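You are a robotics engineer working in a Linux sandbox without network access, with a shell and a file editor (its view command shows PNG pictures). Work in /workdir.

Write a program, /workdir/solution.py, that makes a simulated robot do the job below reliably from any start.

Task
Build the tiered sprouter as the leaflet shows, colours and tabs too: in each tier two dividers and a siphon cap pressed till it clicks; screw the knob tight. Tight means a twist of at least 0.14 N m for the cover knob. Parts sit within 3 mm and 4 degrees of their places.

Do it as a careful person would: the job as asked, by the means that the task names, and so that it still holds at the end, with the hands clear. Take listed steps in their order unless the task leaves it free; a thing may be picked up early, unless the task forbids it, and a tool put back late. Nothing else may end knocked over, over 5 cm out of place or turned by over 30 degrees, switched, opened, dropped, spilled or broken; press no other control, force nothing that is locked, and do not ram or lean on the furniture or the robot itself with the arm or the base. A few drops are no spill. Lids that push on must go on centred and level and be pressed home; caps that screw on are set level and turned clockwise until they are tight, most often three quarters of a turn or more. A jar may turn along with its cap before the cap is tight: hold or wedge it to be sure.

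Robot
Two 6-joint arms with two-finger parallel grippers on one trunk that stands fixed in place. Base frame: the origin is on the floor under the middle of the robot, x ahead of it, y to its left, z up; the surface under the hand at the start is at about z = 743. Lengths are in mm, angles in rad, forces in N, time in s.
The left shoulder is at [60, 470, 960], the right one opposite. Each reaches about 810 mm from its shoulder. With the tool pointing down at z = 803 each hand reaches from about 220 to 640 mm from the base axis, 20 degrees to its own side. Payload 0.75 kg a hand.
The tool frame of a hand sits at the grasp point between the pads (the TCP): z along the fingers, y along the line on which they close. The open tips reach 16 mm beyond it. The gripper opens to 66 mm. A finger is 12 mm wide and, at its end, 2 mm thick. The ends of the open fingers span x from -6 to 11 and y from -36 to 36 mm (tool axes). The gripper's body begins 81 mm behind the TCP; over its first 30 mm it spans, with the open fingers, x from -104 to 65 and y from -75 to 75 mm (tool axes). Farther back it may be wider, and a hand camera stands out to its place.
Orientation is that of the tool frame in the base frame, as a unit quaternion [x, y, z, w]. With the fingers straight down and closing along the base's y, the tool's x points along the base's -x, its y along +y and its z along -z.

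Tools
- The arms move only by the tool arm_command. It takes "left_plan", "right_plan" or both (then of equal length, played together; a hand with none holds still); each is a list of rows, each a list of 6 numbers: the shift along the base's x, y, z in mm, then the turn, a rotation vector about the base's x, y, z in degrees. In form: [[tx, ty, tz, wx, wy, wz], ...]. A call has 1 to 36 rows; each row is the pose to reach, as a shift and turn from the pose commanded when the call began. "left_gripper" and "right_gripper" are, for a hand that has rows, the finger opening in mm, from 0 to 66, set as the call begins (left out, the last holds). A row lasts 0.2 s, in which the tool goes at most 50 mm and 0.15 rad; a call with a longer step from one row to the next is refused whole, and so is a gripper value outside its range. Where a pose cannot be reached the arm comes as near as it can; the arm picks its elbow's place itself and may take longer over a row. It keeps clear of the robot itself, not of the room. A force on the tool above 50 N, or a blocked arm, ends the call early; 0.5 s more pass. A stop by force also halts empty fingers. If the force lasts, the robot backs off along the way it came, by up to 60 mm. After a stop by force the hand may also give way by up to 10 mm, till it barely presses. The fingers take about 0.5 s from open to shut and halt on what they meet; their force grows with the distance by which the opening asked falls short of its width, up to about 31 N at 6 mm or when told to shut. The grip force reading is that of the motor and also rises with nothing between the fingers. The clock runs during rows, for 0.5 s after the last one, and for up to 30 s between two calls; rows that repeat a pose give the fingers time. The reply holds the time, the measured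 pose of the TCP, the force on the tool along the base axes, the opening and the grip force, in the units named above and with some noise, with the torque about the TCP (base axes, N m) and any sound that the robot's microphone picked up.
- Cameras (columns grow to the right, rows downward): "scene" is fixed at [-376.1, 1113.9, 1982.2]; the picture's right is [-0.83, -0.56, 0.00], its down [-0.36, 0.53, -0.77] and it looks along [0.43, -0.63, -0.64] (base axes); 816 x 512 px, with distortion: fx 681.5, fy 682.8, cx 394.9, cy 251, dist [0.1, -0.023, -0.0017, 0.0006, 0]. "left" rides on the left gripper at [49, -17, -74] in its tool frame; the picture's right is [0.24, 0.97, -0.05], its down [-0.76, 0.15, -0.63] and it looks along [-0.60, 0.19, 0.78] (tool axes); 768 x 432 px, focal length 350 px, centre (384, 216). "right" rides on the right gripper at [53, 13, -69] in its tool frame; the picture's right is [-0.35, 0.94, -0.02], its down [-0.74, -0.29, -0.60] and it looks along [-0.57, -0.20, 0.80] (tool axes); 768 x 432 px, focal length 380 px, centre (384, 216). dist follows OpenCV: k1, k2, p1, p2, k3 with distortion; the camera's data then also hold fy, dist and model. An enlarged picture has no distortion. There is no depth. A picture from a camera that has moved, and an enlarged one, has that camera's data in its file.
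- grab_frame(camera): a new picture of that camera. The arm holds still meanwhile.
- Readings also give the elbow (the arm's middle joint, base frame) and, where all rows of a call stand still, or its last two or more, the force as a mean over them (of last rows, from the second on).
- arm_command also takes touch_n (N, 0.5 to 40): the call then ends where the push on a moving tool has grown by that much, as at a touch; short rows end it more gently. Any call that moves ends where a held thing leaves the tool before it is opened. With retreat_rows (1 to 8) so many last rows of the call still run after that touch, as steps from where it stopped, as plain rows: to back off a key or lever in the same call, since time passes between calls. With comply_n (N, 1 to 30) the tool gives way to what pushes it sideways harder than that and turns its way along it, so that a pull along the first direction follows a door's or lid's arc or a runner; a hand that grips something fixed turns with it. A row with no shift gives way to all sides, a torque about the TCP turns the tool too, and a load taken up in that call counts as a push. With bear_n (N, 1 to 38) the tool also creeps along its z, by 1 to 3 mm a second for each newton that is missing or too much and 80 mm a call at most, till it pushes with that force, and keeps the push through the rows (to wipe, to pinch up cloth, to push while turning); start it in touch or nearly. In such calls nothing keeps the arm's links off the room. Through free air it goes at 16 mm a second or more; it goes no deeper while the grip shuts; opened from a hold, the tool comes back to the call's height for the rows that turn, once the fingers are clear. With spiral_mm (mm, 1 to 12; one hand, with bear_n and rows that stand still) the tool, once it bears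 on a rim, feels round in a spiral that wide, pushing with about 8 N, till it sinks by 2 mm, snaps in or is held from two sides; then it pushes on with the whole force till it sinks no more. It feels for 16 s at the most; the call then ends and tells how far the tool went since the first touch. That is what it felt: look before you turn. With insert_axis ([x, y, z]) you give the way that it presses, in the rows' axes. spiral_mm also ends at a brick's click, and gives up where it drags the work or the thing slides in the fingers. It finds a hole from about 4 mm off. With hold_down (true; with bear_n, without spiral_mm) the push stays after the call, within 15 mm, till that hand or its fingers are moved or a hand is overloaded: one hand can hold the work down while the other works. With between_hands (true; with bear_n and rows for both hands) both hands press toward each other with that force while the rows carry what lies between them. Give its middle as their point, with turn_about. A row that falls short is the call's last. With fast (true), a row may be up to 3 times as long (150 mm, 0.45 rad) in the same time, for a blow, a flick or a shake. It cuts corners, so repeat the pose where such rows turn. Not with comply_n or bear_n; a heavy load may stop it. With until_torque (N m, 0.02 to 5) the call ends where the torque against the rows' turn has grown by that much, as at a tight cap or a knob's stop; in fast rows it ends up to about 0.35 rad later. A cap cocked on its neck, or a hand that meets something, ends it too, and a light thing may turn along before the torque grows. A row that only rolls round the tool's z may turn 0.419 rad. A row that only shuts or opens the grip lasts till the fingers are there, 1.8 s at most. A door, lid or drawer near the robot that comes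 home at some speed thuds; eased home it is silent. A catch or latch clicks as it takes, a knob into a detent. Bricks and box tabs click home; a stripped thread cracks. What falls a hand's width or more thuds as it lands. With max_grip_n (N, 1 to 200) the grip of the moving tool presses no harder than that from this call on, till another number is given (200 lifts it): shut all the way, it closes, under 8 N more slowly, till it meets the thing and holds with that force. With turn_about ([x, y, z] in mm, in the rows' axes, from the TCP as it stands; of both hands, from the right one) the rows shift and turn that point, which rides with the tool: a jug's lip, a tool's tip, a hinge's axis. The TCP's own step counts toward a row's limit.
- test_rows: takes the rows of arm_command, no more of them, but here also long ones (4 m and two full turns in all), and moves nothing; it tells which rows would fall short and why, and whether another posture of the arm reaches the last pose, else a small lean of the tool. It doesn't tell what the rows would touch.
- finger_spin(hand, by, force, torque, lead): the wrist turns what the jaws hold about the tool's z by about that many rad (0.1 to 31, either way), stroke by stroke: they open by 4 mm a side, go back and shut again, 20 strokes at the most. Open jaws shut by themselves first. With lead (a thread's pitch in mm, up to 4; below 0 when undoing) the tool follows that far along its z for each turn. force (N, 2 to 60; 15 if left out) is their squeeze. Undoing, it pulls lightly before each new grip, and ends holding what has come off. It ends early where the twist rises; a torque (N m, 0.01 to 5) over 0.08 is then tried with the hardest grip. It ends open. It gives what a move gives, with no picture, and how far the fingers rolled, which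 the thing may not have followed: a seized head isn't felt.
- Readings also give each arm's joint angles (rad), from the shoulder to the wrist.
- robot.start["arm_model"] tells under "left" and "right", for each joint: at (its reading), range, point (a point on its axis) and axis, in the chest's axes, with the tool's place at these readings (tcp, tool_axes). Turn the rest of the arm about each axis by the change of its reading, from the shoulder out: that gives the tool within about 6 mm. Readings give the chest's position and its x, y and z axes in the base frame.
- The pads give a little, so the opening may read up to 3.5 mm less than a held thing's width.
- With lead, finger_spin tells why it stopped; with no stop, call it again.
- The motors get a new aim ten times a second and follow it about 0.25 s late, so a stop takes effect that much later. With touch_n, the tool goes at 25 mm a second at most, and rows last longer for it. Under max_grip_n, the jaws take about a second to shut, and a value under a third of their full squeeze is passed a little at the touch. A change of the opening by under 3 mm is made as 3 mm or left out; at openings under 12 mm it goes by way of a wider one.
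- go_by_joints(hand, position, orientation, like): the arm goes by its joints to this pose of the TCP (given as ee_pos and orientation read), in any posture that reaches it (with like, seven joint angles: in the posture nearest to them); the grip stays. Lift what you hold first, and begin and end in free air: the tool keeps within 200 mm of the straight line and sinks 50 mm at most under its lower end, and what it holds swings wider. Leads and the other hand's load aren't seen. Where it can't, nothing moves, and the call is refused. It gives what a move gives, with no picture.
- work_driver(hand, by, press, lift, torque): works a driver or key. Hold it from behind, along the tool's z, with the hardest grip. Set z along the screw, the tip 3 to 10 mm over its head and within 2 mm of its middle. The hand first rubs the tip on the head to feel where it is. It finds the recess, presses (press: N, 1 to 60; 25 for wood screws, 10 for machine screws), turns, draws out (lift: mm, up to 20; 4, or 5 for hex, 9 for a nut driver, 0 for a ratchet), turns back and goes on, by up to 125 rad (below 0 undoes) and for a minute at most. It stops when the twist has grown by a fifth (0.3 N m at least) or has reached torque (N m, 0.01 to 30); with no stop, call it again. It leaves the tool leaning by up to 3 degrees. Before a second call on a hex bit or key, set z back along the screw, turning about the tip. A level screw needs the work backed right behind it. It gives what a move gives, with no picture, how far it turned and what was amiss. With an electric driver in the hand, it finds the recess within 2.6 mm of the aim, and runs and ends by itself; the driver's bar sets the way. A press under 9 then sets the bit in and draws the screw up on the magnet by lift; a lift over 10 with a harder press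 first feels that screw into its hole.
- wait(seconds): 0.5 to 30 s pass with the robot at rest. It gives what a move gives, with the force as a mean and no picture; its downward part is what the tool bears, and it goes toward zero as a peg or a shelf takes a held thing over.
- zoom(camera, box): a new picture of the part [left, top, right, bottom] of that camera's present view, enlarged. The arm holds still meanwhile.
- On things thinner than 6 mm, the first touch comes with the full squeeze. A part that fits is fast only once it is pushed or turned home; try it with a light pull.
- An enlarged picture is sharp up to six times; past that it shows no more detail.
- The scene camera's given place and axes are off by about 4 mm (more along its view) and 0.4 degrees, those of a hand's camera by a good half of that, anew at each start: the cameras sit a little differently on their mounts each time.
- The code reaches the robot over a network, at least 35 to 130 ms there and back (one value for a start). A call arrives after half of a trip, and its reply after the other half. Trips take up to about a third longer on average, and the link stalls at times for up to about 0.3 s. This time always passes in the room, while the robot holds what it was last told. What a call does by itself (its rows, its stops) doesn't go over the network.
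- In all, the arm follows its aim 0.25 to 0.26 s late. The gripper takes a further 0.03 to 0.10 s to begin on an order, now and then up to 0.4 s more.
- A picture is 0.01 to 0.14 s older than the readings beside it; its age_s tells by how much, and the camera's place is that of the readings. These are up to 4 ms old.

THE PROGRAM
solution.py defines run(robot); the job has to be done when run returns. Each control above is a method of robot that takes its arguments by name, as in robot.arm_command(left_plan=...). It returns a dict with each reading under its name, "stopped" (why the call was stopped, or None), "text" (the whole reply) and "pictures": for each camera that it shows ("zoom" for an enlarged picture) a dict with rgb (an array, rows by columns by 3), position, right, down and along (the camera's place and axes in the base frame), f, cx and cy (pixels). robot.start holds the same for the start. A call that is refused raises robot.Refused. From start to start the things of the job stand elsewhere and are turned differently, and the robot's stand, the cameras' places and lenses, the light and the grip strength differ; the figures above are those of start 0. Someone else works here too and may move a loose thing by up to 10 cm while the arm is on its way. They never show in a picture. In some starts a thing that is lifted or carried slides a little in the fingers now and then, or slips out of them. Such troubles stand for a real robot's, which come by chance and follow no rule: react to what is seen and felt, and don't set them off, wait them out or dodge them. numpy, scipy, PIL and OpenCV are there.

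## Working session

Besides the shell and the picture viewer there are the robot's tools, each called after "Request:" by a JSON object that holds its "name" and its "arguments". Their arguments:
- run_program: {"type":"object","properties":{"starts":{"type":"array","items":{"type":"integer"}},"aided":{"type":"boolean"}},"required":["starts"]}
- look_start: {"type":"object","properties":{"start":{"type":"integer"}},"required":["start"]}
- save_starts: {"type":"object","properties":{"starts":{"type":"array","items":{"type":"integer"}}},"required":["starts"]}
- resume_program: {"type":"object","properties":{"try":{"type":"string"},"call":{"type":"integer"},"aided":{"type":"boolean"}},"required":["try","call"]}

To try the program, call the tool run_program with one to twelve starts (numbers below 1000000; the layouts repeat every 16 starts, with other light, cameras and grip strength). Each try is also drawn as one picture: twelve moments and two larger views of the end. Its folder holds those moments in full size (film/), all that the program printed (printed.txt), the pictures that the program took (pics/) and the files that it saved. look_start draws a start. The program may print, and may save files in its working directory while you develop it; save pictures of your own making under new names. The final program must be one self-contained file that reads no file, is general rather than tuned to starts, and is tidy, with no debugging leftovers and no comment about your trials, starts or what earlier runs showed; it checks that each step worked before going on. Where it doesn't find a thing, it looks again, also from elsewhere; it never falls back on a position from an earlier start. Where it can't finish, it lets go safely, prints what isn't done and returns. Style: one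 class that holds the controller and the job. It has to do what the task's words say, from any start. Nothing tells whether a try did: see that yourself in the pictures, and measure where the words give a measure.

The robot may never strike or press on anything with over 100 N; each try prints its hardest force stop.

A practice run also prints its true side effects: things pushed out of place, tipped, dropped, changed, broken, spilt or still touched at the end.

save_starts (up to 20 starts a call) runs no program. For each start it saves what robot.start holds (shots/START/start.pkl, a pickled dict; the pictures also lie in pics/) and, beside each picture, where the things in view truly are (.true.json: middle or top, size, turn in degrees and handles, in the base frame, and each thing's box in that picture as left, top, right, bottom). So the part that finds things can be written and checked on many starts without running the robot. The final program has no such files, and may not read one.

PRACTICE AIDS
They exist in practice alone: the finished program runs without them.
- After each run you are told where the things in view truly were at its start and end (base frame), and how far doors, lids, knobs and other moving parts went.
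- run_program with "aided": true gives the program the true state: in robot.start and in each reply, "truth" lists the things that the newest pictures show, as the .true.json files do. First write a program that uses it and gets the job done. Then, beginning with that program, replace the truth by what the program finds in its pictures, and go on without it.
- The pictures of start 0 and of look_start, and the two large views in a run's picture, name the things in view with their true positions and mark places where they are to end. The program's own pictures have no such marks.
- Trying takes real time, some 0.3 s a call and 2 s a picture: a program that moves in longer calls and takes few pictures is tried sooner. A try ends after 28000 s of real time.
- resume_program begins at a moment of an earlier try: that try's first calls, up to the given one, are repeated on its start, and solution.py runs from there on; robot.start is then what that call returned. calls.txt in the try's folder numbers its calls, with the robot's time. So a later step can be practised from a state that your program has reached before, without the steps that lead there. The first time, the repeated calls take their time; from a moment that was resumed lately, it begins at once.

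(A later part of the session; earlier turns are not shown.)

```bash
cd /workdir && cat dev/p2*.py
```

```text
MAP_LOW, MAP_HIGH, MAP_CELL = np.array([160., -600.]), np.array([800., 620.]), 4.
CELLS = np.dstack(np.meshgrid(*map(np.arange, MAP_LOW, MAP_HIGH, [MAP_CELL] * 2), indexing='ij'))
TABLE, BOARD = 1, 2
FORECOURT = block((0, 430), (-700, 700), (0,))[:, :2]
MIDDLE_PLACES = [(400, 220), (400, -240), (420, 10), (540, 220), (540, -220), (310, 250), (310, -270), (330, -10),
                 (580, -10)]
LEFT_PLACES = [(340, 390), (560, 370), (230, 430), (680, 300), (470, 520), (300, 170), (450, 330)]
RIGHT_PLACES = [(430, -410), (560, -390), (320, -450), (450, -540), (450, -300)]
WANDER = np.array([1.2, 1.2, 1.2, .005, .005, .005])
FEELERS = shift((0, 0, 0, 0, 0, .9, -.9, 0, 1.2, -1.2, 1.2, -1.2), (0, 0, 0, .9, -.9, 0, 0, 0, 1.2, -1.2, -1.2, 1.2))
SKID = np.array([1, 1, 0, 0, 0, .01])
GRASP = np.array([1.5, .3, 2, .025, .04, .01])
SLIDE = np.array([.4, .03, .4, .002, .015, .002])


class GiveUp(Exception):
    """The job cannot go on."""


class Builder:
    """Finds the parts, plans the moves and builds the sprouter."""

    def __init__(self, robot):
        self.robot = robot
        self.state, self.covariance = np.zeros(0), np.zeros((0, 0))
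        self.unknowns([.05])
        self.table = self.node(None, shift(z=743), (0, 0, 9, 0, 0, 0))
        self.board = self.node(self.table, shift(z=8.2), (0, 0, .5, 0, 0, 0))
        self.left, self.right = self.arms = [self.new_arm(name) for name in SHOULDERS]
        self.base = self.part('base', BASE, 'white')
        self.tiers = [self.part(f'{colour} tier', TIER, colour) for colour in ('green', 'yellow', 'orange')]
        self.cover = self.part('cover', COVER, 'white')
        self.dividers = [self.part(f'divider {n}', DIVIDER, 'white') for n in range(1, 7)]
        self.caps = [self.part(f'siphon cap {n}', CAP, 'red') for n in range(1, 4)]
        self.knob = self.part('knob', KNOB, 'dark green')
        self.large = [*self.tiers, self.cover, self.base]
        self.parts = [*self.large, *self.dividers, *self.caps, self.knob]
        self.ground_votes = np.zeros((3, *CELLS.shape[:2]))
        self.area = block((420, 430), (-200, 200), (0,))[:, :2]
        self.reply, self.doubt, self.album, self.sounds = robot.start, 1., [], ''
        self.read(robot.start)

    # ------------------------------------------------------------ what is known

    def unknowns(self, deviations):
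        """Adds entries to the filter's state and returns their indices."""
        at = np.arange(len(deviations)) + len(self.state)
        self.state = np.pad(self.state, (0, len(at)))
        self.covariance = np.pad(self.covariance, (0, len(at)))
        self.covariance[at, at] = np.square(deviations)
        return at

    def node(self, parent, home, deviations=(0,) * 6, name=None, **traits):
        """A frame that rides on its parent: at its home, but for six entries of the state."""
        at = self.unknowns(deviations)
        return Record(name=name or f'frame {at[0]}', parent=parent, home=home, at=at, **traits)

    def part(self, name, model, tone):
        return self.node(self.table, np.eye(4), name=name, model=model, tone=tone, sized=True, known=False,
                         checked=False, disturbed=False, fitted=False)

    def new_arm(self, name):
        start, picture = self.robot.start, self.robot.start['pictures'][name]
        tool = rigid(Rotation.from_quat(start[f'{name}_orientation']).as_matrix(), start[f'{name}_ee_pos'])
        mount = inv(tool) @ rigid(np.transpose([picture[k] for k in ('right', 'down', 'along')]), picture['position'])
        ray = unit(TIP - mount[:3, 3])
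        side = unit(np.cross((0, 1, 0), ray))
        arm = self.node(None, np.eye(4), WANDER, name, shoulder=SHOULDERS[name], joints=None, aim=None, held=None,
                        bound_for=[],
                        bias=np.zeros((2, 6)), opening=OPEN, width=OPEN, force=np.zeros(3), f=picture['f'],
                        gains=colour_gains([picture['rgb']]),
                        gaze=rigid(np.transpose([side, np.cross(ray, side), ray]), mount[:3, 3]))
        arm.errors = self.unknowns([.015, .015, .02, .05, .05, .05] + [0, .01, .01, .005, .005, 0] + [8, 8, 8])
        arm.camera = self.node(arm, mount, (1.8, 1.8, 2.2, .003, .003, .003))
        arm.fingers = {side: self.node(arm, np.eye(4), (.3, .2, .3, 0, 0, 0), model=model, tone='black', sized=False)
                       for side, model in FINGERS.items()}
        arm.body = self.node(arm, np.eye(4), model=gripper_body(mount), sized=False)
        return arm

    def size(self, thing=None):
        """The parts' size against the nominal one."""
        return 1 + self.state[0] if thing is None or thing.sized else 1.

    def sized(self, poses):
        poses = np.array(poses)
        poses[..., :3, 3] *= self.size()
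        return poses

    def frame(self, node):
        """A node's pose in the room, and the twist that each entry of the state gives it."""
        outer, motion = np.eye(4), np.zeros((6, len(self.state)))
        if node.parent:
            outer, motion = self.frame(node.parent)
        elif node in self.arms:
            offsets, sag, stand = np.split(self.state[node.errors], [6, 12])
            frames = links(node.shoulder + stand, node.joints + offsets + sag * node.load)
            outer, columns = frames[-1], joint_twists(frames)
            motion[:, node.errors] = np.c_[columns, columns * node.load, np.eye(6, 3)]
        pose = outer @ nudged(node.home, self.state[node.at])
        motion[:3, node.at[:3]] = outer[:3, :3]
        motion[:, node.at[3:]] = twists(outer[:3, :3].T, pose[:3, 3])
        return pose, motion

    def pose(self, node):
        return self.frame(node)[0]

    def placing(self, thing, pose=None):
        """Takes the model's points into the room."""
        return (self.pose(thing) if pose is None else pose) @ np.diag([self.size(thing)] * 3 + [1])

    def middle(self, thing, pose=None):
        return apply(self.placing(thing, pose), (0, 0, thing.model.height / 2))

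    def level(self, surface):
        return self.pose(surface)[Z, 3]

    def put(self, thing, parent, pose, deviations, pivot=None):
        """From now on the thing rides on the parent, about at this pose."""
        thing.parent, thing.home, thing.known = parent, inv(self.pose(parent)) @ pose, True
        self.state[thing.at] = self.covariance[thing.at] = self.covariance[:, thing.at] = 0
        self.loosen(thing, deviations, pivot)

    def loosen(self, thing, deviations, pivot=None):
        """The thing may have shifted, and turned about the pivot or its middle, by so much (in its parent's axes)."""
        pivot = self.middle(thing) if pivot is None else pivot
        lever = (self.pose(thing)[:3, 3] - pivot) @ self.pose(thing.parent)[:3, :3]
        spread = np.eye(6)
        spread[:3, 3:] = np.cross(np.eye(3), lever).T
        spread *= deviations
        self.covariance[np.ix_(thing.at, thing.at)] += spread @ spread.T

    def anchor(self, thing, camera):
        """The thing's place on the ground was taken from the camera's, so it shares the errors of that."""
        (pose, own), (eye, motion) = self.frame(thing), self.frame(camera)
        slopes = at_point(own - motion, self.middle(thing))
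        ray = pose[:3, 3] - eye[:3, 3]
        slopes = np.vstack([slopes[:2] - np.outer(ray[:2] / ray[Z], slopes[Z]), slopes[5]])
        at, mixing = thing.at[[X, Y, 5]], np.eye(len(self.state))
        mixing[at] = 2 * mixing[at] - np.linalg.solve(slopes[:, at], slopes)
        self.covariance = mixing @ self.covariance @ mixing.T

    def remember(self, thing):
        return self.state.copy(), self.covariance.copy(), thing.parent, thing.home, getattr(thing, 'known', True)

    def recall(self, thing, memory):
        state, covariance, thing.parent, thing.home, thing.known = memory
        self.state, self.covariance = state.copy(), covariance.copy()

    def known(self, things=None):
        return [thing for thing in (self.parts if things is None else things) if thing.known]

    # ------------------------------------------------------------ seeing

    def look(self, arm, things=(), margin=15.):
        """A picture of the arm's camera, enlarged round the things."""
        view = Record(arm=arm, reply=self.reply, pose=self.pose(arm.camera), f=arm.f, centre=np.array([384., 216.]),
                      size=(768, 432))
        box = None
        if things:
            pixels, local = project(view, np.vstack([apply(self.placing(t), t.model.corners) for t in things]))
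            pad = margin * view.f / np.maximum(local[:, 2:], 30)
            low, high = np.clip([(pixels - pad).min(0), (pixels + pad).max(0)], 0, view.size)
            half = view.centre * max(.2, *((high - low) / view.size))
            middle = np.clip((low + high) / 2, half, view.size - half)
            if half[0] < 350:
                box = np.rint([*(middle - half), *(middle + half)]).astype(int).tolist()
        reply = self.robot.zoom(camera=arm.name, box=box) if box else self.robot.grab_frame(camera=arm.name)
        picture = reply['pictures']['zoom' if box else arm.name]
        view.rgb = cv2.GaussianBlur(np.asarray(picture['rgb'], 'f4'), (0, 0), .7) * arm.gains
        view.f, view.size = picture['f'], view.rgb.shape[1::-1]
        view.centre = np.array([picture['cx'], picture['cy']]) - .5
        return view

    def occluders(self, view):
        fingers = [finger for arm in self.arms for finger in arm.fingers.values()]
        return [*self.known(), *fingers, self.other(view.arm).body]

    def in_sight(self, view, points, but=None):
        """Which points of the room lie in the picture with nothing known in front of them."""
        view.pose = self.pose(view.arm.camera)
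        eye = view.pose[:3, 3]
        pixels, local = project(view, points)
        seen = in_picture(view, pixels) & (local[:, Z] > 10)
        rays = unit(points - eye)
        for other in self.occluders(view):
            placing = self.placing(other)
            passing = norm(np.cross(rays[seen], placing[:3, 3] - eye), axis=1)
            if other is not but and (passing < 1.5 * other.model.radius).any():
                seen[seen] = ~hidden_by(other.model, apply(inv(placing), points[seen]), apply(inv(placing), eye))
        return seen

    def sight(self, view, thing):
        """The points of the thing's edges that the view should show."""
        placing, edges = self.placing(thing), thing.model.edges
        eye = apply(inv(placing), self.pose(view.arm.camera)[:3, 3])
        points, directions, numbers = edge_points(thing.model, eye, view.f, 6)
        seen = self.in_sight(view, apply(placing, points), None if thing.sized else thing)
        sure, convex = np.array([(edge.sure, edge.convex) for edge in edges])[numbers].T
        tones = np.array([edge.tone or thing.tone for edge in edges])[numbers]
        if thing.model is DIVIDER and thing.parent not in (self.table, self.board):
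            sure = convex
        backed = hidden_by(thing.model, points, 2 * points - eye)
        useless = np.where(backed, convex, np.isin(tones, ('light', 'crease')))
        sure, seen = sure & ~useless, seen & ~useless
        pixels, onward = (project(view, apply(placing, p[seen]))[0] for p in (points, points + .1 * directions))
        return Record(view=view, thing=thing, points=points[seen], pixels=pixels, numbers=numbers[seen],
                      normals=unit(onward - pixels)[:, ::-1] * (-1, 1), sure=sure[seen], share=seen[sure].mean(),
                      tones=tones[seen])

    def slopes(self, sight):
        """How far the sight's points now lie along their normals, how that changes with the state, and px per mm."""
        view, size = sight.view, self.size(sight.thing)
        (pose, own), (view.pose, camera) = self.frame(sight.thing), self.frame(view.arm.camera)
        places = apply(pose, sight.points * size)
        pixels, local = project(view, places)
        scale = view.f / np.maximum(local[:, Z], 1)
        pull = np.c_[sight.normals, -(sight.normals * (pixels - view.centre)).sum(1) / view.f]
        pull = pull * scale[:, None] @ view.pose[:3, :3].T
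        slopes = np.c_[pull, np.cross(places, pull)] @ (own - camera)
        slopes[:, 0] = sight.thing.sized * (pull * (places - pose[:3, 3])).sum(1) / size
        return ((pixels - sight.pixels) * sight.normals).sum(1), slopes, scale

    def match(self, sight, most):
        """Notes the likeliest edges near each point of a sight, as far out as it may be wrong."""
        slopes = self.slopes(sight)[1][::4]
        doubt = np.sqrt(((slopes @ self.covariance) * slopes).sum(1).max())
        sight.reach = int(min(most, 3 * doubt + 7)) // 2 * 2
        evidence, places = edge_evidence(sight.view.rgb, sight.pixels, sight.normals, sight.tones, sight.reach)
        evidence[~sight.sure] *= most < 10
        sight.slide = sight.normals @ best_slide(evidence, sight.normals, sight.reach) if most > 20 else 0
        best = np.argsort(-evidence, 1)[:, :5]
        sight.evidence, sight.places = np.take_along_axis(evidence, best, 1), np.take_along_axis(places, best, 1)

    def fit(self, thing, views, guess=0):
        """Updates the filter so that the thing's model lies on the views' edges, and tells how well it does."""
        prior, self.state = self.state, self.state + guess
        for most in (48, 16, 8, 4):
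            sights = [sight for sight in (self.sight(view, thing) for view in views) if sight.sure.sum() > 7]
            if not sights:
                return Record(quality=0., score=0., share=0., surprise=0., sights=[])
            for sight in sights:
                self.match(sight, most)
            for step, narrowing in enumerate((3, 4, 5, 6.5)):
                normal, pull = 0, 0
                for sight in sights:
                    moved, slopes, scale = self.slopes(sight)
                    blur = np.hypot(max(sight.reach / narrowing, .9), .12 * scale)
                    misses = sight.places - moved[:, None]
                    offsets = misses - np.reshape(sight.slide, (-1, 1)) * (step == 0)
                    odds = sight.evidence * np.exp(-.5 * (offsets / blur[:, None]) ** 2)
                    total = odds.sum(1)
                    sight.weights = 1.12 * total / (total + .12)
                    variance = self.doubt ** 2 + blur ** 2 / 2 + (.25 * scale) ** 2
                    trust = sight.weights * min(1, 70 / len(total)) / variance
                    normal = normal + slopes.T @ (slopes * trust[:, None])
                    pull = pull + slopes.T @ (trust * (odds * misses).sum(1) / (total + 1e-9))
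                used = np.flatnonzero(np.diag(normal))
                square = np.ix_(used, used)
                gain = inv(np.eye(len(used)) + normal[square] @ self.covariance[square])
                force = gain @ (pull + normal @ (self.state - prior))[used]
                self.state = prior + self.covariance[:, used] @ force
        surprise = force @ self.covariance[square] @ force
        shrunk = self.covariance - self.covariance[:, used] @ gain @ normal[square] @ self.covariance[used]
        self.covariance = (shrunk + shrunk.T) / 2
        counts = np.array([min(sight.sure.sum(), 60) for sight in sights]) + 1e-9
        supports = [support(sight.weights[sight.sure], sight.normals[sight.sure]) for sight in sights]
        return Record(quality=np.average(supports, weights=counts), surprise=surprise, sights=sights,
                      score=np.mean(np.concatenate([sight.weights for sight in sights])),
                      share=max(sight.share for sight in sights))

    def track(self, thing, views, slack=None, least=.6, guess=0):
        """Looks for the thing close to where it is thought to be. Nothing is learnt unless it is found."""
        memory = self.remember(thing)
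        if slack is not None:
            self.loosen(thing, slack, apply(self.pose(thing.parent), TIP) if thing.parent in self.arms else None)
        result = self.fit(thing, views, guess)
        found = max(result.quality, result.score - .2) > least and result.surprise < 30
        if not found:
            self.recall(thing, memory)
        return found

    def track_held(self, thing, views, slack=1.):
        """Tracks a thing in the fingers, also if it has slid down or swung between them."""
        if self.track(thing, views, slack * SLIDE, .6):
            return True
        arm, memory, results = thing.parent, self.remember(thing), []
        tips = self.pose(arm) @ shift(*TIP)
        down = unit(-tips[Z, :3] * (1, 0, 1))
        slides = product(shift(*np.outer(down, (0, 6, 12, 18))), turn(Y, (0, -.2, .2)))
        for pose in tips @ slides @ inv(tips) @ self.pose(thing):
            self.put(thing, arm, pose, GRASP * 1.5, tips[:3, 3])
            result = self.fit(thing, views)
            results.append(((result.quality + result.score) / 2 - result.surprise / 200, self.remember(thing)))
            self.recall(thing, memory)
        quality, memory = max(results, key=lambda result: result[0])
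        if quality > .5:
            self.recall(thing, memory)
        return quality > .5

    def relocate(self, thing, view, radius=70.):
        """Tracks a thing that the view may show farther from its place than a fit reaches."""
        stance = shift(z=(self.level(thing) - self.level(self.resting(thing)[0])) / self.size())
        for found in self.spot(view, thing, stance, self.middle(thing), radius)[:1]:
            (pose, own), camera = self.frame(thing), self.frame(view.arm.camera)[1]
            miss = min((change_between(pose, found @ twin) for twin in BOTH_WAYS), key=lambda miss: abs(miss[5]))
            slopes = at_point(own - camera, pose[:3, 3])
            spread = slopes @ self.covariance @ slopes.T + np.diag(np.square((3, 3, 6, .2, .2, .05)))
            return self.track(thing, [view], least=.72, guess=self.covariance @ slopes.T @ np.linalg.solve(spread, miss))
        return None

    def resting(self, thing):
        """The surface on which a loose thing is expected, and by how much its height and its lean may differ."""
        if thing.model.twins is None:
            return self.board, 6., .25 if thing.model is KNOB else .05
        if thing is self.base:
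            return self.table, .5, .002
        return (self.board, 7., .06) if thing.disturbed else (self.board, .5, .002)

    def try_poses(self, thing, view, poses, slack=4., least=.7, share=.45):
        """Fits a loose thing from each of the poses and keeps the best fit, if it is good. Returns the good fits."""
        memory, results = self.remember(thing), []
        surface, rise, tipped = self.resting(thing)
        for pose in poses:
            self.put(thing, surface, pose, (slack, slack, rise, tipped, tipped, min(slack / thing.model.radius, .25)))
            self.anchor(thing, view.arm.camera)
            result = self.fit(thing, [view])
            result.memory, result.pose = self.remember(thing), self.pose(thing)
            self.recall(thing, memory)
            if min(result.quality, result.score + .2) > least and result.surprise < 30 and result.share > share:
                results.append(result)
        results.sort(key=lambda result: -result.score)
        if results:
            self.recall(thing, results[0].memory)
        return results

    def uncovered(self, view, but=None):
        """Mask of the pixels that show neither a finger nor a known thing."""
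        view.pose = self.pose(view.arm.camera)
        mask = np.ones(view.size[::-1], 'u1')
        for thing in self.occluders(view):
            if thing is not but:
                placing = self.placing(thing)
                for solid in thing.model.solids:
                    pixels, local = project(view, apply(placing, solid))
                    if local[:, Z].min() > 0 or thing.parent is view.arm:
                        fill_hull(mask, pixels, 0)
        return cv2.erode(mask, np.ones((5, 5)))

    def likeness(self, view, thing, free):
        """For each pixel: from 1 where it looks like the thing to -1 where it doesn't. White counts by contrast."""
        sure, level = tone_measures(view.rgb, thing.tone)
        width = int(14 * view.f / (view.pose[Z, 3] - self.level(self.board))) | 1
        if thing.model is DIVIDER:
            sure = sure * ramp(cv2.morphologyEx(level, cv2.MORPH_TOPHAT, np.ones((width, width))), .08, .3)
        elif thing.tone == 'white':
            nearby, count = (cv2.blur(image.astype('f4'), (3 * width // 2,) * 2) for image in (level * free, free))
            sure = sure * ramp(level - nearby / (count + 1e-6), -.04, .04)
        return (2 * sure - 1) * free

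    def spot(self, view, thing, stance, near=None, radius=150.):
        """Poses, best first, in which the thing would explain a patch of the view, resting in this stance."""
        model, cell, ground = thing.model, thing.model.cell, self.level(self.resting(thing)[0])
        likeness = self.likeness(view, thing, self.uncovered(view, thing))
        eye = view.pose[:3, 3]
        near, radius = (eye[:2], 1.5 * (eye[Z] - ground)) if near is None else (near[:2], radius)
        low, high = np.maximum(near - radius, MAP_LOW), np.minimum(near + radius, MAP_HIGH)
        if (high - low).min() < 20:
            return []
        yaws = model.yaws[:1] if model.twins is None and abs(stance[Z, Z]) > .9 else model.yaws
        turned = turn(Z, yaws) @ self.sized(stance)
        solids = [apply(self.placing(thing, turned), solid) for solid in model.ridges or model.solids]
        z = ground + max(solid[..., Z].max() for solid in solids)
        half, tile = int((1.15 * model.radius + 1.3 * min(model.height, 30)) / cell), int(100 / cell)
        flat = from_above(view, cv2.blur(likeness, (2, 2)), low - half * cell, high + half * cell, cell, z)
        scores, which = np.zeros((2, len(flat) - 2 * half, flat.shape[1] - 2 * half))
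        for i, j in np.mgrid[:len(scores):tile, :scores.shape[1]:tile].reshape(2, -1).T:
            patch = flat[i:i + tile + 2 * half, j:j + tile + 2 * half]
            place = np.array([*(low + cell * (np.array([i, j]) + np.array(patch.shape) / 2 - half)), ground])
            for k in range(len(yaws)):
                inside = np.zeros((2 * half + 1,) * 2, 'f4')
                for solid in solids:
                    rays = solid[k] + place - eye
                    shadow = (eye + rays * ((z - eye[Z]) / rays[:, 2:]) - place)[:, :2]
                    fill_hull(inside, shadow[:, ::-1] / cell + half, 1)
                if (patch > 0).sum() < .3 * inside.sum():
                    break
                rim = cv2.dilate(inside, np.ones((7, 7))) - inside
                score = cv2.matchTemplate(patch, .6 * inside / inside.sum() - .4 * rim / rim.sum(), cv2.TM_CCORR)
                here = np.s_[i:i + tile, j:j + tile]
                which[here][score > scores[here]] = k
                scores[here] = np.maximum(score, scores[here])
        poses = []
        while scores.max() > .33 and len(poses) < 9:
            peak = np.unravel_index(scores.argmax(), scores.shape)
            k = int(which[peak])
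            poses.append(shift(*(low + cell * np.array(peak)), ground) @ turned[k])
            footprint = np.vstack([solid[k] for solid in solids])[:, None] * 1.5 + circle(4, 0, count=6)
            fill_hull(scores, (footprint.reshape(-1, 3)[:, :2] / cell + peak)[:, ::-1], 0)
        return poses

    def discover(self, view, things, near=None, radius=150.):
        """Looks all over the view for those of the things that aren't known."""
        for kind in {(thing.model.name, thing.tone): thing for thing in things if not thing.known}.values():
            missing = [t for t in things if t.model is kind.model and t.tone == kind.tone and not t.known]
            poses = [pose for stance in kind.model.stances for pose in self.spot(view, kind, stance, near, radius)]
            failures = 0
            while missing and poses and failures < 3:
                close = [norm(self.middle(kind, pose) - self.middle(kind, poses[0])) < 12 for pose in poses]
                rivals = [pose for pose, is_close in zip(poses, close) if is_close]
                poses = [pose for pose, is_close in zip(poses, close) if not is_close]
                if self.try_poses(missing[0], view, rivals, share=.6 if kind.tone == 'white' else .5):
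                    missing.pop(0)
                else:
                    failures += 1

    def map_ground(self, view):
        """Notes where the view shows bare table, bare board or something else."""
        free = self.uncovered(view)
        z = self.level(self.table) + 4
        rgb = from_above(view, cv2.blur(view.rgb, (3, 3)), MAP_LOW, MAP_HIGH, MAP_CELL, z) + 1
        distance = norm(CELLS - view.pose[:2, 3], axis=2) / (view.pose[Z, 3] - z)
        seen = (from_above(view, free, MAP_LOW, MAP_HIGH, MAP_CELL, z) > .99) & (distance < 1.4)
        warmth = np.log(rgb[..., 0] / rgb[..., 2])
        inner = seen & (CELLS[..., X] > 340) & (self.beyond(CELLS) < 60)
        if inner.sum() < 500:
            return
        grey = np.median(rgb[inner & (warmth < np.percentile(warmth[inner], 5) + .12)], 0)
        warmth -= np.log(grey[0] / grey[2])
        light = rgb.sum(2) / grey.sum()
        kind = np.where((abs(warmth) < .16) & (light > .55) & (light < 1.5), TABLE,
                        np.where((warmth > .2) & (warmth < .9) & (light > .8), BOARD, 0))
        for k, votes in enumerate(self.ground_votes):
            votes += (seen & (kind == k)) / (1 + distance ** 2)
```

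```bash
cd /workdir && cat dev/p3*.py dev/p4*.py
```

```text
    # ------------------------------------------------------------ moving

    def read(self, reply):
        """Takes in a reply's readings. The farther a hand has moved, the less is known of its remaining error."""
        self.reply = reply
        self.sounds += str(reply.get('heard') or '')
        for arm in self.arms:
            joints = np.delete(reply[f'{arm.name}_joint angles'], 2)
            if arm is self.left:
                joints[[0, 3, 5]] *= -1
            frames = links(arm.shoulder, joints)
            slopes = tool_slopes(frames)[:3]
            miss = reply[f'{arm.name}_ee_pos'] - frames[-1][:3, 3]
            joints += slopes.T @ np.linalg.solve(slopes @ slopes.T + 2e4 * np.eye(3), miss)
            if arm.joints is not None:
                kept = np.exp(-norm((joints - arm.joints) * (2, 2, 1.5, 1, 1, .5)))
                self.state[arm.at] *= kept
                self.covariance[arm.at] *= kept
                self.covariance[:, arm.at] *= kept
                self.covariance[arm.at, arm.at] += (1 - kept ** 2) * (self.doubt * WANDER) ** 2
            arm.joints, arm.load = joints, levers(frames)
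            arm.width, arm.force = reply[f'{arm.name}_width'], np.array(reply[f'{arm.name}_force'])
            for side, finger in arm.fingers.items():
                finger.home = shift(y=side * arm.width / 2)

    def other(self, arm):
        return self.right if arm is self.left else self.left

    def solve(self, arm, poses):
        """The joint readings at which the tool truly has the poses, and the strain of that (infinite: impossible)."""
        offsets, sag, stand = np.split(self.state[arm.errors], [6, 12])
        joints, stretch = joints_for(arm.shoulder + stand, poses @ inv(nudged(arm.home, self.state[arm.at])))
        joints = joints - offsets - sag * levers(links(arm.shoulder, joints))
        room = np.minimum(joints - LOWEST_JOINTS, HIGHEST_JOINTS - joints).min(-1)
        strain = ramp(stretch, STRETCH - 25, STRETCH) ** 2 + ramp(room, .25, 0) ** 2 + .02 * joints[..., 5] ** 2
        return joints, np.where((stretch < STRETCH) & (room > 0), strain, np.inf)

    def tool_at(self, arm, joints):
        """The tool's true poses at these joint readings."""
        offsets, sag, stand = np.split(self.state[arm.errors], [6, 12])
        true = joints + offsets + sag * levers(links(arm.shoulder, joints))
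        return links(arm.shoulder + stand, true)[-1] @ nudged(arm.home, self.state[arm.at])

    def send(self, arm, aims, **options):
        """Commands a row for each set of joint angles, with more between them where a step would be too long."""
        rows = []
        for start, end in zip([arm.aim, *aims], aims):
            step = change_between(*links(arm.shoulder, np.array([start, end]))[-1])
            count = int(max(norm(step[:3]) / 48, norm(step[3:]) / .145)) + 1
            rows += list(np.linspace(start, end, count + 1)[1:])
        for first in range(0, len(rows), 36):
            chunk = np.array([arm.aim, *rows[first:first + 36]])
            origin, *poses = links(arm.shoulder, chunk)[-1]
            plan = [(change_between(origin, pose) * np.repeat([1, 180 / pi], 3)).tolist() for pose in poses]
            self.read(self.robot.arm_command(**{f'{arm.name}_plan': plan}, **options))
            arm.aim = chunk[-1]
            if self.reply['stopped']:
                self.resume(arm)
                return False
        return True

    def resume(self, arm):
        """After a stop the robot commands the pose that it measured."""
        arm.aim, arm.bias = arm.joints.copy(), np.zeros((2, 6))

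    def follow(self, arm, waypoints, pace=1., opening=None, push=0., free=True):
        """Goes through joint readings, commanding each joint as far off as its sag and friction need.

        The pace is a share of the top speed. At the end the tool pushes down with so many N, if it meets something.
        """
        path = np.array([arm.joints, *waypoints])
        poses = links(arm.shoulder, path)[-1]
        steps = [change_between(start, end) for start, end in zip(poses, poses[1:])]
        spans = [max(norm(step[:3]) / 44, norm(step[3:]) / .135, abs(change).max() / .16, 1e-3)
                 for step, change in zip(steps, np.diff(path, axis=0))]
        marks = np.r_[0, np.cumsum(spans)]
        times, speed = [marks[-1]], .05
        while times[-1] > speed:
            times.append(times[-1] - speed)
            speed = min(2.6 * speed, pace)
        times = np.array([0, *times[::-1]])
        rows = np.transpose([np.interp(times, marks, joint) for joint in path.T])
        legs = np.diff(path, axis=0)[np.clip(np.searchsorted(marks, times) - 1, 0, len(steps) - 1)]
        lag, aims = arm.joints - arm.aim, []
        for row, leg, up, down in zip(rows, legs, *(resting_lags(arm.shoulder, rows) + arm.bias[:, None])):
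            lag = np.select([leg > 1e-9, leg < -1e-9], [up, down], np.clip(lag, .8 * up + .2 * down, .2 * up + .8 * down))
            aims.append(row - lag)
        if push:
            bend = -push * tool_slopes(links(arm.shoulder, path[-1]))[Z] / STIFFNESS
            aims += list(np.linspace(aims[-1], aims[-1] + bend, int(push / 4) + 2)[1:])
        options = {}
        if opening is not None and opening != arm.opening:
            arm.opening, options = opening, {f'{arm.name}_gripper': float(opening), 'max_grip_n': 200}
        finished = self.send(arm, [*aims, aims[-1]], **options)
        miss = arm.joints - path[-1]
        if finished and free and abs(miss).max() < .04 and norm(arm.force) < 16:
            moved = np.array([legs[-1] > 1e-9, legs[-1] < -1e-9])
            arm.bias = np.clip(arm.bias + (.5 * moved + .15 * moved[::-1]) * miss, -.02, .02)
        return finished

    def economical(self, arm, pose):
        """Joint readings for a pose, leaving still those joints whose coarse steps would do more harm than good."""
        joints = self.solve(arm, pose)[0]
        slopes = tool_slopes(links(arm.shoulder, joints)) / np.array([.3, .3, 1., .008, .008, .005])[:, None]
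        best = (np.inf, None)
        for moving in np.indices((2,) * 6).reshape(6, -1).T.astype(bool):
            change = np.zeros(6)
            change[moving] = np.linalg.lstsq(slopes[:, moving], slopes @ (joints - arm.joints), rcond=None)[0]
            cost = ((slopes @ (joints - arm.joints - change)) ** 2).sum() + ((.0011 * slopes[:, moving]) ** 2).sum()
            best = min(best, (cost, change), key=lambda choice: choice[0])
        return arm.joints + best[1]

    def glide(self, arm, pose, pace=.35, tries=1, tolerance=.5, **options):
        """A short straight move, repeated till the tool is over the place to within the tolerance."""
        for attempt in range(tries):
            miss = change_between(self.pose(arm), pose)
            joints = self.economical(arm, pose)
            close = norm(miss[:2]) < tolerance and abs(miss[Z]) < 3 * tolerance and norm(miss[3:]) < .03 * tolerance
            if attempt and (close or (joints == arm.joints).all()):
                break
            if abs(joints - arm.joints).max() > .8 or not self.follow(arm, [joints], pace, **options):
                return False
        return True

    def grip(self, arm, opening, force=200):
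        arm.opening = opening
        return self.send(arm, [arm.aim] * (2 if force == 200 else 6), max_grip_n=force,
                         **{f'{arm.name}_gripper': float(opening)})

    def beyond(self, points, *more):
        """How far points lie beyond the area over which the parts are spread, widened to take in some more corners."""
        corners = [apply(self.placing(t), t.model.corners)[:, :2] for t in self.known() if t.parent not in self.arms]
        corners = np.vstack([self.area, *corners])
        self.area = corners[ConvexHull(corners).vertices]
        sides = ConvexHull(np.vstack([self.area, *more])).equations
        return (points[..., :2] @ sides[:, :2].T + sides[:, 2]).max(-1)

    @staticmethod
    def distance_to(mask, points):
        """How far points lie from the cells of the ground map that the mask marks."""
        distances = MAP_CELL * (np.minimum(cv2.distanceTransform((~mask).astype('u1'), cv2.DIST_L2, 5), 500) - .5)
        cells = np.clip(np.rint((points[..., :2] - MAP_LOW) / MAP_CELL), 0, np.array(mask.shape) - 1).astype(int)
        return distances[cells[..., X], cells[..., Y]]

    def clearance(self, arm, poses, opening, load=None, ignore=()):
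        """For each tool pose, the least room round the fingers and round the rest of the hand, with its load."""
        spheres = hand_spheres(opening, arm.camera.home)
        if load:
            held = apply(inv(self.pose(arm)) @ self.placing(load), load.model.corners)
            pairs = np.random.default_rng(0).integers(len(held), size=(2, 150))
            spheres = np.vstack([spheres, np.pad(np.vstack([held, held[pairs].mean(0)]), ((0, 0), (0, 1)))])
        points, radii = apply(poses, spheres[:, :3]), spheres[:, 3]
        height = points[..., Z] - self.level(self.table)
        beside = np.where(height < 6, self.distance_to(self.ground_votes.argmax(0) == BOARD, points), np.inf)
        room = np.where(radii > 0, height - 9, beside)
        outside = self.beyond(points, FORECOURT) - 15
        room = np.minimum(room, np.where(outside > -radii, np.maximum(.45 * height - .9 * outside, height - 290), np.inf))
        room = np.minimum(room, np.maximum(points[..., X] - 175, points[..., Z] - 835))
        for thing in self.known():
            if thing is not load and thing not in ignore:
                near = norm(points - self.middle(thing), axis=-1) < 1.1 * thing.model.radius + radii + 40
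                depth = depth_in(thing.model, apply(inv(self.placing(thing)), points[near])) * self.size()
                room[near] = np.minimum(room[near], depth)
        other = self.other(arm)
        if other not in ignore:
            body = np.vstack([hand_spheres(0, other.camera.home)[:9], [0, 0, -25, 35 + other.width / 2]])
            for pose in [self.pose(other), *other.bound_for]:
                gaps = norm(points[..., None, :] - apply(pose, body[:, :3]), axis=-1) - body[:, 3] - 15
                room = np.minimum(room, gaps.min(-1))
        room -= radii
        return room[..., radii == 0].min(-1), room[..., radii > 0].min(-1)

    def travel(self, arm, pose, opening=None):
        """Goes to a pose through free air, no higher than it takes to clear everything."""
        start, goal = self.pose(arm), self.solve(arm, pose)[0]
        widest = max(arm.width, opening or 0)
        best = (-np.inf, None)
        for z in min(start[Z, 3], pose[Z, 3]) + np.array([0, 20, 40, 65, 95, 130, 170, 220, 280]):
            lifted = [self.solve(arm, shift(z=z - end[Z, 3]) @ end)[0] for end in (start, pose) if z > end[Z, 3] + 5]
            waypoints = np.clip([*lifted, goal], LOWEST_JOINTS - .05, HIGHEST_JOINTS + .02)
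            steps = np.vstack([np.linspace(a, b, int(abs(b - a).max() / .04) + 2)
                               for a, b in zip([arm.joints, *waypoints], waypoints)])
            poses = self.tool_at(arm, steps)
            room = np.minimum(*self.clearance(arm, poses, widest, arm.held))
            away = [norm(poses[:, :2, 3] - end[:2, 3], axis=1) + 60 * abs(steps[:, 5] - joints[5])
                    for end, joints in ((start, arm.joints), (pose, goal))]
            wanted = np.minimum(np.minimum(room[0] + .4 * away[0], room[-1] + .4 * away[1]) - 3, 22)
            spare = (room - wanted).min()
            if spare > best[0] + 2:
                best = (spare, waypoints)
            if spare >= 0:
                break
        return self.follow(arm, best[1], opening=opening)

    def vantage(self, arm, point, distance, elevation, bearing=None):
        """A free pose from which the arm's camera sees the point between the fingers, or None."""
        bearings, elevations, stretches = np.meshgrid(around(36), elevation + np.array([0, -7, 7, -14, 14, -25]),
                                                      (1, 1.2, 1.5))
        poses = (shift(*point) @ turn(Z, bearings) @ turn(Y, radians(elevations - 90)) @ DOWN
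                 @ shift(z=-distance * stretches) @ inv(arm.gaze))
        joints, cost = self.solve(arm, poses)
        cost += abs(elevations - elevation) / 10 + 3 * (stretches - 1) + .6 * abs(joints - arm.joints).max(-1)
        if bearing is not None:
            cost += 4 * np.arccos(np.cos(bearings[..., None] - bearing)).min(-1)
        order = np.argsort(cost, None)[:np.isfinite(cost).sum()]
        for batch in np.array_split(order, len(order) // 12 + 1):
            choices = poses.reshape(-1, 4, 4)[batch]
            for pose, room in zip(choices, np.minimum(*self.clearance(arm, choices, OPEN))):
                if room > 18:
                    return pose
        return None

    def view_from(self, arm, point, distance, elevation, bearing=None):
        pose = self.vantage(arm, point, distance, elevation, bearing)
        return pose is not None and self.travel(arm, pose, OPEN)

    def park(self, arm):
        self.travel(arm, shift(*arm.shoulder + (290, 0, 40)) @ DOWN, OPEN)


    # ------------------------------------------------------------ finding the parts

    def begin(self):
        """Takes both hands to a known commanded pose over their own sides."""
        for arm in self.arms:
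            pose = shift(*arm.shoulder) @ turn(Z, -.5 * np.sign(arm.shoulder[Y])) @ shift(290, 0, 45) @ DOWN
            self.read(self.robot.go_by_joints(hand=arm.name, position=pose[:3, 3].tolist(),
                                              orientation=Rotation.from_matrix(pose[:3, :3]).as_quat().tolist()))
            arm.aim = joints_for(arm.shoulder, pose)[0]

    def nearest_arm(self, point):
        return self.left if point[Y] > 0 else self.right

    @staticmethod
    def outward(arm, point):
        return np.arctan2(point[Y] - arm.shoulder[Y], point[X] - arm.shoulder[X])

    def get_bearings(self, view, things):
        """Corrects the camera's place by those of the things that are known and in view."""
        shares = {thing.name: self.sight(view, thing).share for thing in self.known(things)}
        found = []
        for thing in sorted(self.known(things), key=lambda t: (t.tone == 'white') * .3 - shares[t.name]):
            if shares[thing.name] > .5:
                if self.track(thing, [view], least=.72) or (not found and self.relocate(thing, view)):
                    found.append(thing)
                    if thing is not self.cover and not thing.checked:
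                        self.check_mark(thing, view)
        return found

    def scan(self, arm, wanted=()):
        """Takes a wide picture, gets its bearings from the known things in it, and looks for the wanted ones."""
        view = self.look(arm)
        if self.doubt > 1:
            self.album.append(view)
            for finger in arm.fingers.values():
                self.track(finger, [view])
        self.study(view, wanted)

    def study(self, view, wanted):
        self.get_bearings(view, self.large)
        self.discover(view, wanted)
        if self.doubt == 1:
            self.map_ground(view)

    def search(self, things, places):
        """Looks over the table, place by place, till the things are known."""
        for place in places:
            if len(self.known(things)) == len(things):
                return True
            arm = self.nearest_arm(place)
            if self.view_from(arm, (*place, self.level(self.board)), 330, 68):
                self.scan(arm, things)
        return len(self.known(things)) == len(things)

    def check_mark(self, thing, view):
        """Settles which way round the base or a tier is, if the view shows a side without the label or the tab."""
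        mark, tone = (LABEL, 'dark green') if thing is self.base else (TAB, thing.tone)
        missing = []
        for twin in BOTH_WAYS:
            points = apply(self.placing(thing) @ twin, mark)
            seen = self.in_sight(view, points)
            pixels = project(view, points)[0]
            clear = np.linalg.eigvalsh(np.cov(pixels.T)).min() > 7
            colours = cv2.remap(view.rgb, pixels[None].astype('f4'), None, cv2.INTER_LINEAR)
            missing.append(clear * np.mean(seen * (1 - tone_measures(colours, tone)[0])))
        if not thing.checked and max(missing) > .7 and min(missing) < .45:
            thing.checked = True
            if missing[0] > missing[1]:
                thing.home = thing.home @ BOTH_WAYS[1]
        return missing

    def check_stance(self, thing, view):
        """Settles how a round thing lies, if one way explains a close view clearly better than all others."""
        near = self.middle(thing)
        poses = [pose for stance in thing.model.stances[:2] for pose in self.spot(view, thing, stance, near, 22)[:1]]
        poses += [pose @ self.sized(thing.model.stances[2]) for pose in poses]
        results = self.try_poses(thing, view, poses, least=.5)
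        rivals = [result.score for result in results if result.pose[:3, Z] @ results[0].pose[:3, Z] < .9]
        thing.checked = bool(results) and results[0].score > max([.7, *rivals]) + .05
        return bool(results)

    def inspect(self, thing):
        """Looks at a thing from several sides till it is clear which way round it is."""
        point = self.middle(thing)
        arm, is_round = self.nearest_arm(point), thing.model.twins is None
        axis = self.pose(thing)[:3, Y]
        bearing = np.arctan2(axis[Y], axis[X]) + np.array([0, pi]) if thing is self.base else self.outward(arm, point)
        for swing in (0, .9, -.9, 1.8):
            if self.view_from(arm, point, 170 if is_round else 270, 45 if thing is self.base else 62, bearing + swing):
                view = self.look(arm, [thing], 20)
                if is_round:
                    self.check_stance(thing, view)
                elif self.track(thing, [view]):
                    self.check_mark(thing, view)
            if thing.checked:
                return True
        return False

    def survey(self):
        """Finds all parts. Views of the large ones from several sides tell the parts' size and the arms' errors."""
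        self.doubt = 4
        self.search(self.large, MIDDLE_PLACES + LEFT_PLACES + RIGHT_PLACES)
        for arm in self.arms:
            self.park(self.other(arm))
            for thing in self.known(self.large):
                point = self.middle(thing)
                if thing is self.base or self.nearest_arm(point) is arm:
                    for swing, distance in ((-.9, 300), (.9, 250)):
                        if self.view_from(arm, point, distance, 60, self.outward(arm, point) + swing):
                            self.scan(arm, self.large)
            if self.view_from(arm, (330, 0, self.level(self.table)), 330, 65):
                self.scan(arm)
        latest = self.reply
        for self.doubt in (2, 1):
            for view in self.album:
                self.read(view.reply)
                self.study(view, ())
        self.read(latest)
        for arm in self.arms:
            arm.gains = arm.gains * colour_gains([view.rgb for view in self.album if view.arm is arm])
        self.album.clear()
        self.search(self.dividers, RIGHT_PLACES + MIDDLE_PLACES + LEFT_PLACES)
        self.search([*self.caps, self.knob], LEFT_PLACES + MIDDLE_PLACES + RIGHT_PLACES)

    def find(self, thing):
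        """Looks for a thing that isn't known, first where it was last, and makes sure which way round it is."""
        if not thing.known:
            near = self.middle(thing)[:2]
            places = sorted(MIDDLE_PLACES + LEFT_PLACES + RIGHT_PLACES, key=lambda place: norm(place - near))
            self.search([thing], [near] * thing.disturbed + places)
        return thing.known and (thing.checked or thing.model in (COVER, DIVIDER) or self.inspect(thing))

    def lose(self, thing):
        """The thing isn't where it was thought to be."""
        self.put(thing, self.table, self.pose(thing), (1, 1, 1, 0, 0, 0))
        thing.known, thing.checked, thing.disturbed = False, False, True
```

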